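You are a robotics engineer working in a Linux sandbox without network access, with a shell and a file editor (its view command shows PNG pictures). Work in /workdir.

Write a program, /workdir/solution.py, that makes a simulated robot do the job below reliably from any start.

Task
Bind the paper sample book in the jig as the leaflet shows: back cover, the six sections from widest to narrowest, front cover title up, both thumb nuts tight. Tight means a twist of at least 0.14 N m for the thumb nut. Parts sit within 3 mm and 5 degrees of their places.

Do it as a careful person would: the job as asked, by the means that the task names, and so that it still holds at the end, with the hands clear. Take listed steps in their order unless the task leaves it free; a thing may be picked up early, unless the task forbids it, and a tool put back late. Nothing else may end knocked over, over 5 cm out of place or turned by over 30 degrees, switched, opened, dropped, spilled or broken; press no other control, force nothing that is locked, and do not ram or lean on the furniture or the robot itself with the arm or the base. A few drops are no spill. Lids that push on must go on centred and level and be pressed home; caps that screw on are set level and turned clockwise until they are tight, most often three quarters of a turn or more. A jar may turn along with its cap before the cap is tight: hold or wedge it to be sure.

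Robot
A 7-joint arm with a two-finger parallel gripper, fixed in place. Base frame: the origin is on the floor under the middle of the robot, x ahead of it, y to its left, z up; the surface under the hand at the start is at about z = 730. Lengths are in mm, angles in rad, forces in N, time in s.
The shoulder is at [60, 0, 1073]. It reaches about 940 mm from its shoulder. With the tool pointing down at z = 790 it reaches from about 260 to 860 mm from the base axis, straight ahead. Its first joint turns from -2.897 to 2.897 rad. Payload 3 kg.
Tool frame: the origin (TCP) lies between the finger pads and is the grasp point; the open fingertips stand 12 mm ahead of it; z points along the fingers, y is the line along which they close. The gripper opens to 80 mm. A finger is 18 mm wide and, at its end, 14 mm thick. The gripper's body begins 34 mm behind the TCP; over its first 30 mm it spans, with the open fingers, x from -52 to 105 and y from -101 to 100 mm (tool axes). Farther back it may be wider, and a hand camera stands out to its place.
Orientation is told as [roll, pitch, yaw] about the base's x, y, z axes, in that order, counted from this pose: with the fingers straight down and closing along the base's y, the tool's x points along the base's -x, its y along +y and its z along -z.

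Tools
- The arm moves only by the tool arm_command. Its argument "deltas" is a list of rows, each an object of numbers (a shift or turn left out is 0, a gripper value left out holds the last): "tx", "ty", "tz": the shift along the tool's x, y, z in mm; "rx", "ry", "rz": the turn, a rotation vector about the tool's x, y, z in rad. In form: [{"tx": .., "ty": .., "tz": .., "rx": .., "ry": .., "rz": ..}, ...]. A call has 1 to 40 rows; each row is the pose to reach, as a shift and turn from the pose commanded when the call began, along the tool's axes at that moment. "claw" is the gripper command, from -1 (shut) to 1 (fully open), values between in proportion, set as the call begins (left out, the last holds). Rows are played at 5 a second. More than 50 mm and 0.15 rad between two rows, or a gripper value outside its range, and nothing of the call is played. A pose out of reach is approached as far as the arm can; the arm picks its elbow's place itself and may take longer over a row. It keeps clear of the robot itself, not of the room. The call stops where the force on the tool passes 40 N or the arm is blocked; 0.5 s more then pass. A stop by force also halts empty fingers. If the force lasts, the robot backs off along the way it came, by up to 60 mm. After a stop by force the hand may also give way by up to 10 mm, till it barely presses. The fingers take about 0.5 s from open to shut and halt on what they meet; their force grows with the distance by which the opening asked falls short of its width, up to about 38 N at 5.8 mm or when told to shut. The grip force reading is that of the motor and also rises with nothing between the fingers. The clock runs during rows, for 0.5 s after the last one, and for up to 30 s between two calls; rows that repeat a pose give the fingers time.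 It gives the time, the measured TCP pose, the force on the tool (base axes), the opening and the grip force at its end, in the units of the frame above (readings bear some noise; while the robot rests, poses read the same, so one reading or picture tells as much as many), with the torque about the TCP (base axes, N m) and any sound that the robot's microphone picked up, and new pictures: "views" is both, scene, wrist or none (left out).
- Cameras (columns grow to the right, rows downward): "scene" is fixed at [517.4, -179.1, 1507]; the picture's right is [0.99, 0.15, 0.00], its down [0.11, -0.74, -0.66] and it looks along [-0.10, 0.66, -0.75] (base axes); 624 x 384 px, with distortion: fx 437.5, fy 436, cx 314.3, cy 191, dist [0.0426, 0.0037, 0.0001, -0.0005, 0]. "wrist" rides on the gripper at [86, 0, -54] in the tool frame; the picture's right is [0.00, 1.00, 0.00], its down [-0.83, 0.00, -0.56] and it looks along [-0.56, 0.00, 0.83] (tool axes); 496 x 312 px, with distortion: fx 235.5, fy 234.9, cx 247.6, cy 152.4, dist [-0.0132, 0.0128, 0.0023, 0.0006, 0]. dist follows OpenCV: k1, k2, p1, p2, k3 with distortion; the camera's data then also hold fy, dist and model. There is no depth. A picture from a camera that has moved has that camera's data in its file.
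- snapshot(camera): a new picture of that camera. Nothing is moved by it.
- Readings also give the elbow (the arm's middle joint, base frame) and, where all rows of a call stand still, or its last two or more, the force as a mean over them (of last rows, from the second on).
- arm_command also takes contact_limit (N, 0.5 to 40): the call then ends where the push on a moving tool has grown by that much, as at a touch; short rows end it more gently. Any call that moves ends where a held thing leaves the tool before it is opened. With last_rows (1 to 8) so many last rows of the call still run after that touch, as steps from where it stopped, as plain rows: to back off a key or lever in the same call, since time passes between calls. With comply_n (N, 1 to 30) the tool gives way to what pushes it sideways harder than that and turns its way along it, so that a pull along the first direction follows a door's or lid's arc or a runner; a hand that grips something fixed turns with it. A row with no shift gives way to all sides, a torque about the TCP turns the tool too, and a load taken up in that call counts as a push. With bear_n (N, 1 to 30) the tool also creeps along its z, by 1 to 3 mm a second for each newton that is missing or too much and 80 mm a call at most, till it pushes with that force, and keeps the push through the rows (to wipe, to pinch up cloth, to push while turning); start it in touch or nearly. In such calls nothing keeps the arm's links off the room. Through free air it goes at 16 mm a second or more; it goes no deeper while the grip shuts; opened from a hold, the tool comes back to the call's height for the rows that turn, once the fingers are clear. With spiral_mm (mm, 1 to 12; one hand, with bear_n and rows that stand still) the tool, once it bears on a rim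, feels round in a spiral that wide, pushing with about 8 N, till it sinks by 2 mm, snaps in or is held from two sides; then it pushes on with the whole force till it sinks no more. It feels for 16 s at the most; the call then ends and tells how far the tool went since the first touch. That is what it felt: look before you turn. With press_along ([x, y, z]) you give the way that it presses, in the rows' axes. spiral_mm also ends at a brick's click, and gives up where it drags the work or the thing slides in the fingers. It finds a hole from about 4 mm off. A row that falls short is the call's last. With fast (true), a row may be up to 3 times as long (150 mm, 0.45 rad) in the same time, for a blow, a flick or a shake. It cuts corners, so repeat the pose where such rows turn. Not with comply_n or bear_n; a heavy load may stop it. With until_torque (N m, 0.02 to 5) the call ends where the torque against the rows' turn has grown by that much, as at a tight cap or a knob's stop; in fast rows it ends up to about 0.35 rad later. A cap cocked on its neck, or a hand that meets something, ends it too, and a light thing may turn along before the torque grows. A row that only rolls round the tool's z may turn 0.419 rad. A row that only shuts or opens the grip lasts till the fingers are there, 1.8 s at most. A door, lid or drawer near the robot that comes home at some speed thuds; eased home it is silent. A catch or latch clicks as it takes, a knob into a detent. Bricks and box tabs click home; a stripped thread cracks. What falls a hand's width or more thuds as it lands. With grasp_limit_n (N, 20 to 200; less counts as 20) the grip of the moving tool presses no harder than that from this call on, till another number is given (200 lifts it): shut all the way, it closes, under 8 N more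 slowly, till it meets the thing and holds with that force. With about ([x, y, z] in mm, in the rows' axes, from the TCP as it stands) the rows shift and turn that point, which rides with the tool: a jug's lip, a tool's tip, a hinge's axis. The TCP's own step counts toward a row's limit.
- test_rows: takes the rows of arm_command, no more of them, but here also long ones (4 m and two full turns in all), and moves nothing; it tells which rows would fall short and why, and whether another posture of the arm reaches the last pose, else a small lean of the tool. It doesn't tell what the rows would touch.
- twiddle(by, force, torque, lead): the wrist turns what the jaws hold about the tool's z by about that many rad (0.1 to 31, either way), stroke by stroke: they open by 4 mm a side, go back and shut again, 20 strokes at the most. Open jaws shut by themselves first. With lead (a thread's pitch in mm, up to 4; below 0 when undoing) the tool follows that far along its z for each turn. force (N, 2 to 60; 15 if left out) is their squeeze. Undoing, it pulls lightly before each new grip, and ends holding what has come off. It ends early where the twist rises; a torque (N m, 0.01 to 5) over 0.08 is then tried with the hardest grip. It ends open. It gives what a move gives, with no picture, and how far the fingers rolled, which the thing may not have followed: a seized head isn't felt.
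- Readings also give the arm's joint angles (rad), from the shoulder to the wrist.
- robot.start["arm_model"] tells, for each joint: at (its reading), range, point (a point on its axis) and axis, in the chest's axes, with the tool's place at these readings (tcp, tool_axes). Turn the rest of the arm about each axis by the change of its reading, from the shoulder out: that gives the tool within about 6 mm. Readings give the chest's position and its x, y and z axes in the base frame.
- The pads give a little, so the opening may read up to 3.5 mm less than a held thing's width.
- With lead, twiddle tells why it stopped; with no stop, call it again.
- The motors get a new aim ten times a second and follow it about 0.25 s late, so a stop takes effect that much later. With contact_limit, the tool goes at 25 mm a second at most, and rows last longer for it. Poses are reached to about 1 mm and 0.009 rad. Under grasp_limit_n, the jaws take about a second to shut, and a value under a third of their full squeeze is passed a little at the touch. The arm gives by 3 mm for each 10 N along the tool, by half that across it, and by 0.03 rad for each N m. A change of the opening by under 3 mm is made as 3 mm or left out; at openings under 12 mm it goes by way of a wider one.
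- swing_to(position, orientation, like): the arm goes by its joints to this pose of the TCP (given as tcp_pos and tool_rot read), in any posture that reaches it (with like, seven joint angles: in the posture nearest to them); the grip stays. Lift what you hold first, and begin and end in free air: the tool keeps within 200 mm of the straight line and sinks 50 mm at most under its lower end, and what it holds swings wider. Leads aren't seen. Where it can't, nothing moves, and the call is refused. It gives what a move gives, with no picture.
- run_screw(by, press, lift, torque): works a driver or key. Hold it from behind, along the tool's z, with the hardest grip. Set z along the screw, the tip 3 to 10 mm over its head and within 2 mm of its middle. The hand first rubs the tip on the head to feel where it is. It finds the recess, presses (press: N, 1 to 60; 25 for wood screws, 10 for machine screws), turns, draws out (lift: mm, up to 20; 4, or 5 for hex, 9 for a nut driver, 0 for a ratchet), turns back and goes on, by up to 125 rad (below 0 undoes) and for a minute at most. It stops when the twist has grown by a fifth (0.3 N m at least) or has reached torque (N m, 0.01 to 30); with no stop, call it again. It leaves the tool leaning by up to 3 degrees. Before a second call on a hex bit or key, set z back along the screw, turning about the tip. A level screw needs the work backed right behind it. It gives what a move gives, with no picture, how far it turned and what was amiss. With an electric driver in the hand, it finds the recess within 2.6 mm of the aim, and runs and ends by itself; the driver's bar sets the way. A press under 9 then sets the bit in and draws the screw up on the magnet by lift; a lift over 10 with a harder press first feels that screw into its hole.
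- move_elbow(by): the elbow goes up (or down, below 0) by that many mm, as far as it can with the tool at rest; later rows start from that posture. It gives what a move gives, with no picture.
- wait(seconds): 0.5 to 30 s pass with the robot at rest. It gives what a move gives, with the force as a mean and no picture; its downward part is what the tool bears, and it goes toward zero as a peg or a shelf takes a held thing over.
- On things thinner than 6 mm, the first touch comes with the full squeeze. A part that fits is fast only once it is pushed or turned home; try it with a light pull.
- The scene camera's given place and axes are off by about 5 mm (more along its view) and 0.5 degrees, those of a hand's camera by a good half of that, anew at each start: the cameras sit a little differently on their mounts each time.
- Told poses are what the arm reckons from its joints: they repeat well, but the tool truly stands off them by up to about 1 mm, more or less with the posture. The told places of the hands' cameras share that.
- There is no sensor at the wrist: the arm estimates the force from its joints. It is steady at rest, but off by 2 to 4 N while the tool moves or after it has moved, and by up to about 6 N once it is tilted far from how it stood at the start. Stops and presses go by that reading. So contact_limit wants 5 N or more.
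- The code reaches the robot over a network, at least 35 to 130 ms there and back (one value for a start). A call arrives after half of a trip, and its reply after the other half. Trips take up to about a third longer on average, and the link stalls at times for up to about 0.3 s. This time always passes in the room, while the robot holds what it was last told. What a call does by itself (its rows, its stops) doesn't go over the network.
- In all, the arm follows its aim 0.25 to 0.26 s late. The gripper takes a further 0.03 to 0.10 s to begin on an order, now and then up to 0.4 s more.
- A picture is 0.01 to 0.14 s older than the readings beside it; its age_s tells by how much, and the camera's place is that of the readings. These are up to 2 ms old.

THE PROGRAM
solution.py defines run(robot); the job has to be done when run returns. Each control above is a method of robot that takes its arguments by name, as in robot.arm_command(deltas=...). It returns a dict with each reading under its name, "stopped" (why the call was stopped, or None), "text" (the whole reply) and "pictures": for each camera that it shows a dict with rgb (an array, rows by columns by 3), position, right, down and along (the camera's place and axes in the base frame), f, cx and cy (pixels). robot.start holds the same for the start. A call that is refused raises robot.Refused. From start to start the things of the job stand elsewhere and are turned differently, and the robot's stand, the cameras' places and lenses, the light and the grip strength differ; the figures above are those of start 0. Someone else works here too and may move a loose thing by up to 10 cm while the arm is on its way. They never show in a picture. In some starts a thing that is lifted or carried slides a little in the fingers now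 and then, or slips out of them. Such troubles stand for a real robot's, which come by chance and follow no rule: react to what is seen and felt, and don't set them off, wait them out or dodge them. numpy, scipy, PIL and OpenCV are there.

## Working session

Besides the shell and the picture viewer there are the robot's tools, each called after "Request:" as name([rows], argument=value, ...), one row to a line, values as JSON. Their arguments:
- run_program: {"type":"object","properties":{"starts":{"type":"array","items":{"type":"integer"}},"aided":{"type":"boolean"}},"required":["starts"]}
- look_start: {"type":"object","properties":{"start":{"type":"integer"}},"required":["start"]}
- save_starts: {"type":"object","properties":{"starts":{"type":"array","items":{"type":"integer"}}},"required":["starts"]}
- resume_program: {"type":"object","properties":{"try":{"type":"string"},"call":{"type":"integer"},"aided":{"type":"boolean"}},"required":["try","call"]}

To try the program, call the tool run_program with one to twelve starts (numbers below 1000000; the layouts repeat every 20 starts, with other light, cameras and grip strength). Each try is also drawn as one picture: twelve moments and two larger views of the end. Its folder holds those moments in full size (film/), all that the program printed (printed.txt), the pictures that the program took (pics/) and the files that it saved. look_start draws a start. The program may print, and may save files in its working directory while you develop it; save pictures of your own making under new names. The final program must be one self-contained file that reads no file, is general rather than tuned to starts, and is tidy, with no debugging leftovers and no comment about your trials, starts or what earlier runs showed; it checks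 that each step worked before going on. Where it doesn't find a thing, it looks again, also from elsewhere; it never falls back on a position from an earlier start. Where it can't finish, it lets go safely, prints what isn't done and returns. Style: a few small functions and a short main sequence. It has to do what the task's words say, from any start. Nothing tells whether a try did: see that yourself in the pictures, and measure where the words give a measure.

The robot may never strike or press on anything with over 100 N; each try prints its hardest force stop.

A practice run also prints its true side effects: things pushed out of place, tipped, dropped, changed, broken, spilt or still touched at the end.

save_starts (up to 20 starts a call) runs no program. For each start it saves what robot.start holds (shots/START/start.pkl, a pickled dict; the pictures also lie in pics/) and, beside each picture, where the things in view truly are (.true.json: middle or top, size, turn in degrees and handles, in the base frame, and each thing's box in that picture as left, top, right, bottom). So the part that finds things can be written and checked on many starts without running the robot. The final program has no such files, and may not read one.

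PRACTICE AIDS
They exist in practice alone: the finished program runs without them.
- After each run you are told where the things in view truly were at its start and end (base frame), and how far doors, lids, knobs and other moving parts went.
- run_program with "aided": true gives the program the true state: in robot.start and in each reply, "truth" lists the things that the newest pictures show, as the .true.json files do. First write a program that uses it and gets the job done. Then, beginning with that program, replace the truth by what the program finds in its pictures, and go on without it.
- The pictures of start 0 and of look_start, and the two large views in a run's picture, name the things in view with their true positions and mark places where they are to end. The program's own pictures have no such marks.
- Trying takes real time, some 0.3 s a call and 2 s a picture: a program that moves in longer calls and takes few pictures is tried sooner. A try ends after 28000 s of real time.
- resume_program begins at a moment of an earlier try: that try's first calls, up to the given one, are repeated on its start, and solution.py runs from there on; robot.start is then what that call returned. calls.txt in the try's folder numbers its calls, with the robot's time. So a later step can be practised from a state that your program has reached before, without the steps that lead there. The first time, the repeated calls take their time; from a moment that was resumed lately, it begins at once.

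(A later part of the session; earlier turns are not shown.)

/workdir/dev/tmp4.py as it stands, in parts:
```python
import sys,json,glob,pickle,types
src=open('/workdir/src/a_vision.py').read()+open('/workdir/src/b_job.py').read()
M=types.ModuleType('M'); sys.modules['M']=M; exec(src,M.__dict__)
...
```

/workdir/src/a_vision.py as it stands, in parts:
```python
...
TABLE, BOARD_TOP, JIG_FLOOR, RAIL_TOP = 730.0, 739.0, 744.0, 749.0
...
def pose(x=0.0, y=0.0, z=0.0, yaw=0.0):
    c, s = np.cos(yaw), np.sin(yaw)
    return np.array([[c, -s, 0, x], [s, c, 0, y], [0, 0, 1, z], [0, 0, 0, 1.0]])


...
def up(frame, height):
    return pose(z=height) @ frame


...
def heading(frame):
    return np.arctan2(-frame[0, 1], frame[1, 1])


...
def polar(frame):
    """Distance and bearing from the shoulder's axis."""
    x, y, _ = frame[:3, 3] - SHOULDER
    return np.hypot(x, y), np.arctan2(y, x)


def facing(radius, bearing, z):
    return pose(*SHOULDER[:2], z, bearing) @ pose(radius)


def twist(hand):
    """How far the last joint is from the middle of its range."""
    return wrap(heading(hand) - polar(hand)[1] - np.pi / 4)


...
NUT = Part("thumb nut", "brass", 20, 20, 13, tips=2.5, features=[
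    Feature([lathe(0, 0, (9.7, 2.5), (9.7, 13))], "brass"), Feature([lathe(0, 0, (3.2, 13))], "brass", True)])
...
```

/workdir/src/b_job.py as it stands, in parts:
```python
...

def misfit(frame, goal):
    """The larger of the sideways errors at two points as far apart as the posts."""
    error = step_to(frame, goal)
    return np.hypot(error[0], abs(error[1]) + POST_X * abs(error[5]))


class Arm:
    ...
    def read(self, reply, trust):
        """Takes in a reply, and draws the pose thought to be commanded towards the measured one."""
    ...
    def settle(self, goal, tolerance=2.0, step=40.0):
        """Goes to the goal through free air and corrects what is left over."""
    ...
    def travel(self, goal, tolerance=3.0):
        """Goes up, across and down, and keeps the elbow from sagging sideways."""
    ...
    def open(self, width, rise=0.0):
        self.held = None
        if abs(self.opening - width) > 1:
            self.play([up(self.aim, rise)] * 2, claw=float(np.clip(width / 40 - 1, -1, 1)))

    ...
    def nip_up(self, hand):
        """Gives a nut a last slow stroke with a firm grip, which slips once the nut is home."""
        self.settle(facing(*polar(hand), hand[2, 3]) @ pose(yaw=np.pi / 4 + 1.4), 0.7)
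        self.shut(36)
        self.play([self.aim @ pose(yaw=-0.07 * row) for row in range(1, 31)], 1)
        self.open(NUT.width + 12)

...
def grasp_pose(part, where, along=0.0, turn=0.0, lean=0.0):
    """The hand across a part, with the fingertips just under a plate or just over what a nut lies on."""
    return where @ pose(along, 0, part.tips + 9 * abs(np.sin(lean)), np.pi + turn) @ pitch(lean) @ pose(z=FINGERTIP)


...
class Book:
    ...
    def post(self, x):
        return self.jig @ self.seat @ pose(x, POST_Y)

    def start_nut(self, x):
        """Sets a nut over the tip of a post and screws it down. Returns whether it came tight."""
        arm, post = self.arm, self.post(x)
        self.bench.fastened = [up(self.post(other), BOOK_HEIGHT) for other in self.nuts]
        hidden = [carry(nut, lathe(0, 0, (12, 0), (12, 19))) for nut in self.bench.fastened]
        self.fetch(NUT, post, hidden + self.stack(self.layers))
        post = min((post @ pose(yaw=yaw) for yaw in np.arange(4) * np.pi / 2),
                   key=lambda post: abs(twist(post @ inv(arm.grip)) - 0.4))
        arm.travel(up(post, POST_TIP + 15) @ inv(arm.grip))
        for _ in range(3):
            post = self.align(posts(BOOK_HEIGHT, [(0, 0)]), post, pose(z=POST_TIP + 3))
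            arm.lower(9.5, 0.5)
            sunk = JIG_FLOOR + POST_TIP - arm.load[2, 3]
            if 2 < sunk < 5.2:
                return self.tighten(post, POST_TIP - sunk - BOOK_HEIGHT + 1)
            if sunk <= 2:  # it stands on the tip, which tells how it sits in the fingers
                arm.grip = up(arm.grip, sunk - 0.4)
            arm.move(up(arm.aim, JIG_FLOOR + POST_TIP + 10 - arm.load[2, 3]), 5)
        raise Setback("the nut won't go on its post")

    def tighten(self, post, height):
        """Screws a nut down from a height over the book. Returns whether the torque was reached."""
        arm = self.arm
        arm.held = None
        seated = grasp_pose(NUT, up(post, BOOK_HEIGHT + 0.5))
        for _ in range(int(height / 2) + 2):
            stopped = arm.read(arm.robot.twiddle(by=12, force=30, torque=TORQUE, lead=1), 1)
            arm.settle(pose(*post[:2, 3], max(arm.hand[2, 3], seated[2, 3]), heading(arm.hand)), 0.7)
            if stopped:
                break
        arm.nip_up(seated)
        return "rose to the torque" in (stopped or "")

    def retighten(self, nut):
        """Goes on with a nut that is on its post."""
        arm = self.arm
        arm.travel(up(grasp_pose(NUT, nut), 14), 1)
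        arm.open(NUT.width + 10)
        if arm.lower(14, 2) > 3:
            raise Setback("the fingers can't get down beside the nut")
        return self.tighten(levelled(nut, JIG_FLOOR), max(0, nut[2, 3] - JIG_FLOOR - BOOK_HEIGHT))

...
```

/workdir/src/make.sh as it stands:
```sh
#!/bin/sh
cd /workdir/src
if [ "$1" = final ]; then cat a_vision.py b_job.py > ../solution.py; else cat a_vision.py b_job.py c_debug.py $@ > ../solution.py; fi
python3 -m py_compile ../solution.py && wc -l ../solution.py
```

```bash
cd /workdir; cp src/old/final_023.py solution.py; cut -c1-1500 runs/025_start313/printed.txt | head -8
```

```text
start time: 1022.0 | tcp_pos: [393.3, 584.3, 803.1] | tool_rot: [-0.005, 0.003, -1.579] | force: [-0.7, 1.8, 1.4] | mean force: [-0.46, 1.87, 0.83] | wrist_torque: [-0.3, 0.0, 0.08] | gripper_width: 30.5 | grip_force: 0.0 | joint angles: [1.84, 1.103, -0.984, 1.628, 1.061, 1.028, 2.08] | elbow: [46.0, 310.0, 1175.0] | fingers rolled: 1.501 | strokes: 3 | stopped: the twist at the wrist rose to the torque asked for
dict_keys(['stopped', 'text', 'time', 'tcp_pos', 'tool_rot', 'force', 'mean force', 'wrist_torque', 'gripper_width', 'grip_force', 'joint angles', 'elbow', 'chest position', 'chest axes', 'fingers rolled', 'strokes', 'pictures', 'arm_model'])
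{'at': [1.18333, -0.43581, 0.39985, 2.69706, 0.21799, 0.86254, 1.40586], 'range': [[-2.86234, 2.86234], [-1.72788, 1.72788], [-2.86234, 2.86234], [0.10472, 3.03687], [-2.86234, 2.86234], [-0.57596, 3.12414], [-3.64774, 2.07694]], 'point': [[60.0, 0.0, 0.0], [60.0, 0.0, 0.0], [9.6, -123.5, 286.5], [5.9, -47.6, 318.5], [44.8, 294.5, 129.6], [44.8, 294.5, 129.6], [59.2, 381.3, 22.5]], 'axis': [[0.0, 0.0, 1.0], [-0.9259, 0.3778, 0.0], [-0.1595, -0.3908, 0.9066], [-0.9862, 0.0213, -0.1643], [0.1247, 0.7485, -0.6513], [-0.9864, 0.1641, -0.0002], [0.0001, -0.001, -1.0]], 'slides': [False, False, False, False, False, False, False], 'tcp': [59.2, 381.2, -77.5], 'tool_axes': [[-1.0, -0.0001, -0.0001], [-0.0001, 1.0, -0.001], [0.0001, -0.001, -1.0]]}
arm_command 1 time: 1022.7 | tcp_pos: [393.4, 584.2, 803.1] | tool_rot: [0.003, 0.002, -1.58] | force: [-0.8, 2.1, 1.2] | wrist_torque: [-0.31, -0.1, 0.28] | gripper_width: 30.5 | grip_force: 0.1 | joint angles: [1.864, 1.131, -1.019, 1.628, 1.094, 1.045, 2.07] | elbow: [39.0, 311.9, 1167.8] | joints allow a turn about the tool's z of: [0.0, -6.283]
arm_command 12 time: 1024.5 | tcp_pos: [393.7, 583.8, 803.3] | tool_rot: [0.002, -0.002, -1.658] | force: [-0.7, 2.5, 0.8] | wrist_torque: [-0.38, -0.23, 0.16] | gripper_width: 30.5 | grip_force: 0.2 | joint angles: [2.014, 1.557, -1.426, 1.602, 1.56, 1.426, 2.072] | elbow: [-2.0, 321.0, 1064.9] | out of reach, approached as far as the arm can: row 2 (row 2: joint 7 at its end (1 is at the shoulder); short by 0.0 mm and 0.175 rad) | joints allow a turn about the tool's z of: [0.0, -5.585]
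arm_command 7 time: 1026.0 | tcp_pos: [392.8, 583.9, 803.3] | tool_rot: [0.002, -0.002, -1.658] | force: [-0.7, 1.7, 0.7] | wrist_torque: [-0.25, -0.14, 0.15] | gripper_width: 30.5 | grip_force: 0.0 | joint angles: [2.016, 1.557, -1.426, 1.604, 1.56, 1.424, 2.073] | elbow: [-2.9, 320.1, 1064.9] | out of reach, approached as far as the arm can: row 1 (row 1: joint 7 at its end (1 is at the shoulder); short by 0.0 mm and 0.122 rad) | joints allow a turn about the tool's z of: [0.0, -5.585]
arm_command 7 time: 1026.8 | tcp_pos: [392.9, 583.9, 803.3] | tool_rot: [0.002, -0.002, -1.66] | force: [-0.7, 1.7, 0.6] | wrist_torque: [-0.25, -0.15, 0.15] | gripper_width: 30.5 | grip_force: 0.0 | joint angles: [2.016, 1.557, -1.426, 1.604, 1.56, 1.424, 2.073] | elbow: [-2.9, 320.1, 1064.9] | out of reach, approached as far as the arm can: row 1 (row 1: joint 7 at its end (1 is at the shoulder); short by 0.0 mm and 0.122 rad) | joints allow a turn about the tool's z of: [0.0, -5.585]
arm_command 7 time: 1027.5 | tcp_pos: [392.9, 583.9, 803.3] | tool_rot: [0.002, -0.002, -1.66] | force: [-0.7, 1.7, 0.6] | wrist_torque: [-0.27, -0.15, 0.14] | gripper_width: 30.5 | grip_force: 0.2 | joint angles: [2.016, 1.557, -1.426, 1.604, 1.56, 1.424, 2.073] | elbow: [-2.9, 320.1, 1064.9] | out of reach, approached as far as the arm can: row 1 (row 1: joint 7 at its end (1 is at the shoulder); short by 0.0 mm and 0.122 rad) | joints allow a turn about the tool's z of: [0.0, -5.585]
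```

```bash
cd /workdir; for s in 302 310; do echo $s; grep -n twiddle runs/024_start$s/calls.txt | tr '\n' ';'; echo; ls runs/024_start$s/pics/*wrist.png | tail -42 | xargs -n1 basename | cut -c1-3 | tr '\n' ' '; echo; done; tail -150 runs/024_start310/calls.txt | awk '{printf "%s:%s ", $1, substr($4,1,3)}'
```

```text
302
517:517 777.7 s twiddle;520:520 824.9 s twiddle;522:522 871.6 s twiddle;524:524 895.6 s twiddle;638:638 1087.4 s twiddle;641:641 1135.0 s twiddle;643:643 1182.4 s twiddle;645:645 1206.1 s twiddle;
491 496 504 507 510 513 518 526 529 532 538 541 544 547 552 560 563 586 589 594 597 600 603 606 609 613 616 621 629 635 641 645 651 662 665 668 671 677 684 690 713 716 
310
463:463 651.2 s twiddle;465:465 698.5 s twiddle;467:467 746.1 s twiddle;469:469 760.6 s twiddle;543:543 899.0 s twiddle;545:545 946.5 s twiddle;547:547 994.9 s twiddle;549:549 1009.5 s twiddle;
386 394 397 400 404 409 416 420 427 433 436 443 446 449 452 458 465 471 474 482 485 488 491 496 503 506 529 532 536 539 544 551 561 564 567 571 576 583 589 592 615 618 
415:arm 416:arm 417:arm 418:arm 419:wai 420:sna 421:arm 422:arm 423:arm 424:arm 425:wai 426:sna 427:arm 428:wai 429:sna 430:arm 431:arm 432:mov 433:arm 434:arm 435:wai 436:sna 437:arm 438:wai 439:sna 440:arm 441:wai 442:sna 443:arm 444:wai 445:sna 446:arm 447:arm 448:arm 449:wai 450:sna 451:arm 452:arm 453:arm 454:arm 455:arm 456:wai 457:sna 458:arm 459:wai 460:sna 461:arm 462:arm 463:twi 464:arm 465:twi 466:arm 467:twi 468:arm 469:twi 470:arm 471:arm 472:arm 473:arm 474:arm 475:arm 476:arm 477:arm 478:wai 479:sna 480:arm 481:wai 482:sna 483:arm 484:wai 485:sna 486:arm 487:wai 488:sna 489:arm 490:arm 491:arm 492:wai 493:sna 494:arm 495:arm 496:arm 497:arm 498:arm 499:wai 500:sna 501:arm 502:arm 503:arm 504:arm 505:arm 506:arm 507:arm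 508:arm 509:wai 510:sna 511:arm 512:wai 513:sna 514:arm 515:wai 516:sna 517:arm 518:wai 519:sna 520:arm 521:arm 522:arm 523:wai 524:sna 525:arm 526:arm 527:arm 528:arm 529:arm 530:wai 531:sna 532:arm 533:arm 534:arm 535:arm 536:wai 537:sna 538:arm 539:wai 540:sna 541:arm 542:arm 543:twi 544:arm 545:twi 546:arm 547:twi 548:arm 549:twi 550:arm 551:arm 552:arm 553:arm 554:arm 555:arm 556:arm 557:arm 558:arm 559:wai 560:sna 561:arm 562:wai 563:sna 564:arm 
```

```bash
cd /workdir; python3 - <<'E'
from PIL import Image, ImageDraw
def sheet(run,ns,out,cols=3):
    ims=[Image.open(f'runs/{run}/pics/{n}_wrist.png') for n in ns]
    w,h=ims[0].size
    o=Image.new('RGB',(w*cols,h*((len(ns)+cols-1)//cols)))
    for i,im in enumerate(ims):
        o.paste(im,((i%cols)*w,(i//cols)*h)); ImageDraw.Draw(o).text(((i%cols)*w+4,(i//cols)*h+4),str(ns[i]),fill=(255,0,255))
    o.save(out)
sheet('024_start310',[536,539,544,551,561,564,567,571,576,583,589,592],'v/s310.png')
sheet('024_start302',[594,597,600,603,606,609,613,616,621,629,635,641,645,651,662],'v/s302.png')
E
```

```text
(no output)
```

View /workdir/v/s310.png

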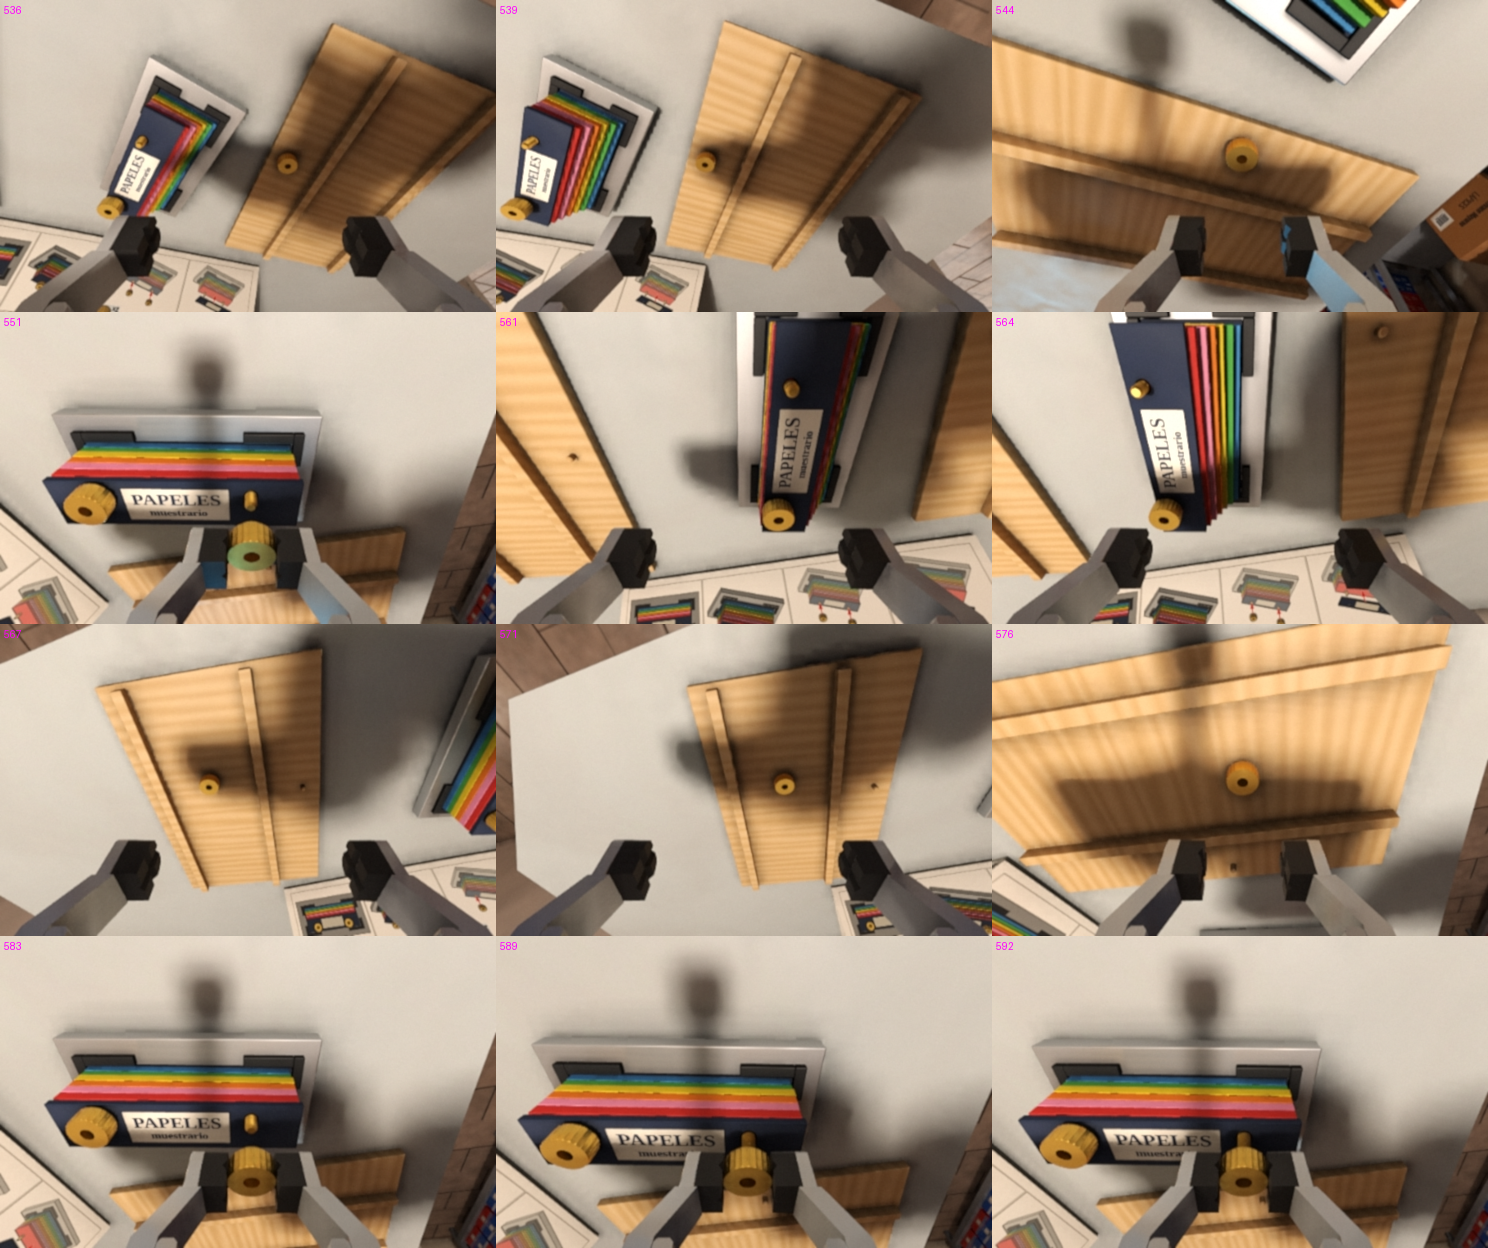

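View /workdir/v/s302.png

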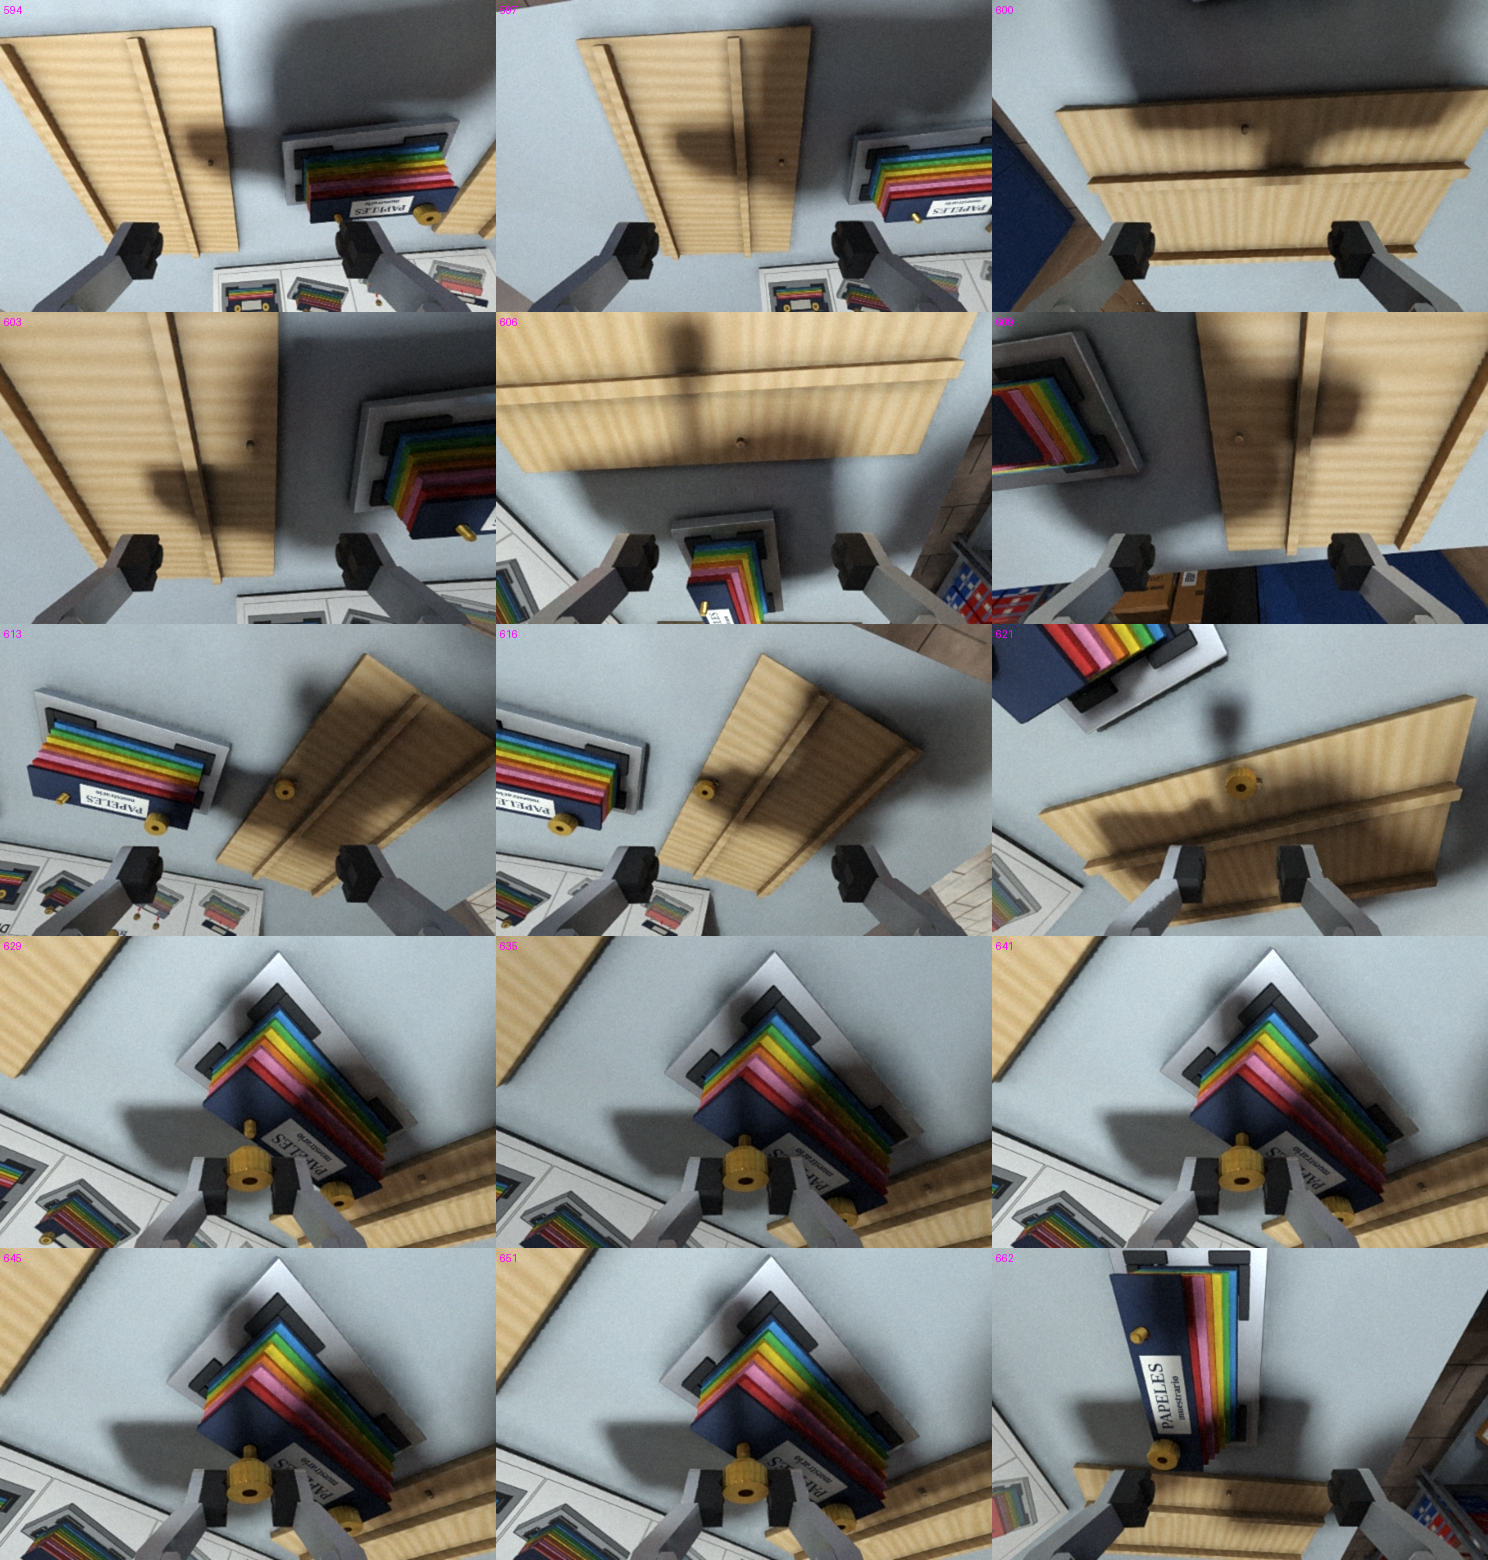

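```bash
cd /workdir/src; python3 - <<'E'
s=open('b_job.py').read()
def rep(a,b):
    global s
    assert s.count(a)==1,(a,s.count(a)); s=s.replace(a,b)
rep('''def misfit(frame, goal):''','''def wound_back(place, z):
    """The upright hand over a place, with room in its last joint for a long clockwise stroke."""
    return facing(*polar(place), z) @ pose(yaw=np.pi / 4 + 1.4)


def misfit(frame, goal):''')
rep('''        self.settle(facing(*polar(hand), hand[2, 3]) @ pose(yaw=np.pi / 4 + 1.4), 0.7)
''','''        self.settle(wound_back(hand, hand[2, 3]), 0.7)
''')
rep('''        post = min((post @ pose(yaw=yaw) for yaw in np.arange(4) * np.pi / 2),
                   key=lambda post: abs(twist(post @ inv(arm.grip)) - 0.4))
''','''        post = wound_back(post, JIG_FLOOR) @ pose(yaw=heading(arm.grip))
''')
rep('''            arm.settle(pose(*post[:2, 3], max(arm.hand[2, 3], seated[2, 3]), heading(arm.hand)), 0.7)
''','''            arm.settle(wound_back(post, max(arm.hand[2, 3], seated[2, 3])), 0.7)
''')
rep('''        arm.travel(up(grasp_pose(NUT, nut), 14), 1)
''','''        arm.travel(wound_back(nut, grasp_pose(NUT, nut)[2, 3] + 14), 1)
''')
open('b_job.py','w').write(s)
E
cat nuttest.py verify.py; grep -n "twiddle" ../runs/021_start*/trace.txt | head -3; grep -h "TEXT tcp" ../runs/021_start202/trace.txt | cut -c1-200
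```

```text
def _nutrun(robot):
    arm=Arm(robot); bench=Bench(arm); book=Book(arm,bench); rng=np.random.default_rng()
    full=[carry(place_of(l),l.top) for l in LAYERS]
    book.prepare()
    LAYERS_ALL=list(LAYERS)
    order=[BACK,SECTIONS[0],SECTIONS[3],FRONT]
    global place_of
    place_of=lambda p: pose(0,(BACK.width-p.width)/2,sum(l.height for l in order[:order.index(p)]))
    for p in order: book.add(p)
    t0=time.time(); n=0
    def take():
        book.fetch(NUT,book.post(-40),book.stack(book.layers)); return True
    while time.time()-t0<24*60:
        for _ in range(4):
            ok=book.attempt(take)
            if ok: break
        t=[x for x in _S['truth'] if 'nut' in x['name']]
        _tr('RESULT',n,ok,[(x['centre'],x['tilt']) for x in t]); n+=1
        if not ok: return
        a=arm.load[:2,3]; goal=book.jig@pose(rng.uniform(-130,130),rng.uniform(-60,70))
        f=book.jig[:3,3].copy()
        hand=pose(*goal[:2,3],TRAVEL_Z,heading(arm.hand)+rng.uniform(-.5,.5))
        if abs(twist(hand))>2.4: hand=hand@pose(yaw=-np.sign(twist(hand)))
        arm.travel(hand,8); _tr('DROP',p6(arm.load)); arm.open(28)
def _run(robot):
    try: _nutrun(robot)
    except (Unfinished,Setback) as e: print('Stopped',e)
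def _yaws(arm,hand):
    T=arm.robot.snapshot(camera='wrist').get('truth') or []
    return [(t['yaw'],t['centre'][2]) for t in T if 'nut' in t['name'] and norm(hand[:2,3]-t['centre'][:2])<12]+[t['yaw'] for t in T if 'jig' in t['name']]
_tighten=Book.tighten
def _tighten2(s,post,height):
    _tr('NIP landed',round(height,1),_yaws(s.arm,post)); r=_tighten(s,post,height); _tr('NIP result',r); return r
Book.tighten=_tighten2
_nip=Arm.nip_up
def _nip2(s,hand):
    _tr('NIP before',_yaws(s,hand)); r=_nip(s,hand); _tr('NIP after 1',r,_yaws(s,hand),p6(s.hand))
    s.settle(facing(*polar(hand), hand[2, 3]) @ pose(yaw=np.pi / 4 + 1.4), 0.7)
    q=s.robot.arm_command(deltas=[{}]*3,claw=-1.0,grasp_limit_n=200)
    s.play([s.aim @ pose(yaw=-0.07 * row) for row in range(1, 31)], 1)
    s.open(32); _tr('NIP after 2',q['grip_force'],_yaws(s,hand))
    return r
Arm.nip_up=_nip2
../runs/021_start119/trace.txt:341:[443 604s 28.5m] EXTRA twiddle {'fingers rolled': 12.008, 'strokes': 5}
../runs/021_start119/trace.txt:343:[445 651s 33.0m] EXTRA twiddle {'fingers rolled': 12.008, 'strokes': 5}
../runs/021_start119/trace.txt:345:[449 699s 37.3m] EXTRA twiddle {'fingers rolled': 12.008, 'strokes': 6}
[435 607s 29.4m] TEXT tcp_pos: [482.0, 579.5, 808.1] | tool_rot: [-0.012, -0.007, -1.023] | force: [1.2, -1.5, 1.4] | gripper_width: 31.2 | grip_force: 0.0 | fingers rolled: 12.008 | strokes: 5
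[438 654s 33.5m] TEXT tcp_pos: [481.4, 579.5, 805.7] | tool_rot: [0.007, 0.009, -0.463] | force: [0.8, -2.2, 0.7] | gripper_width: 31.2 | grip_force: 0.1 | fingers rolled: 12.008 | strokes: 5
[440 700s 37.6m] TEXT tcp_pos: [481.2, 579.4, 805.2] | tool_rot: [-0.002, -0.002, 0.091] | force: [2.0, -0.3, -0.2] | gripper_width: 30.8 | grip_force: 0.0 | fingers rolled: 12.008 | strokes: 5
[442 725s 39.7m] TEXT tcp_pos: [481.7, 580.0, 805.6] | tool_rot: [0.0, -0.003, 2.173] | force: [2.4, -0.6, 0.0] | gripper_width: 29.6 | grip_force: 0.0 | fingers rolled: 1.885 | strokes: 3 | stopped: 
[551 928s 50.1m] TEXT tcp_pos: [537.9, 522.6, 807.5] | tool_rot: [0.007, 0.002, -1.019] | force: [1.4, -1.9, 0.0] | gripper_width: 29.6 | grip_force: 0.0 | fingers rolled: 12.008 | strokes: 5
[554 977s 53.5m] TEXT tcp_pos: [538.8, 523.1, 805.6] | tool_rot: [0.005, 0.0, -0.462] | force: [-1.1, -1.9, 0.5] | gripper_width: 29.6 | grip_force: 0.1 | fingers rolled: 12.008 | strokes: 5
[556 1024s 56.7m] TEXT tcp_pos: [538.4, 523.0, 803.9] | tool_rot: [0.009, 0.004, 0.093] | force: [1.6, -1.1, 0.4] | gripper_width: 29.6 | grip_force: 0.0 | fingers rolled: 12.008 | strokes: 5
[558 1049s 58.5m] TEXT tcp_pos: [537.9, 523.4, 803.9] | tool_rot: [0.0, 0.004, 1.979] | force: [-0.2, -1.9, 0.5] | gripper_width: 29.6 | grip_force: 0.2 | fingers rolled: 1.92 | strokes: 3 | stopped: 
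```

```bash
cd /workdir/src; ./make.sh verify.py
```

```text
1373 ../solution.py
```

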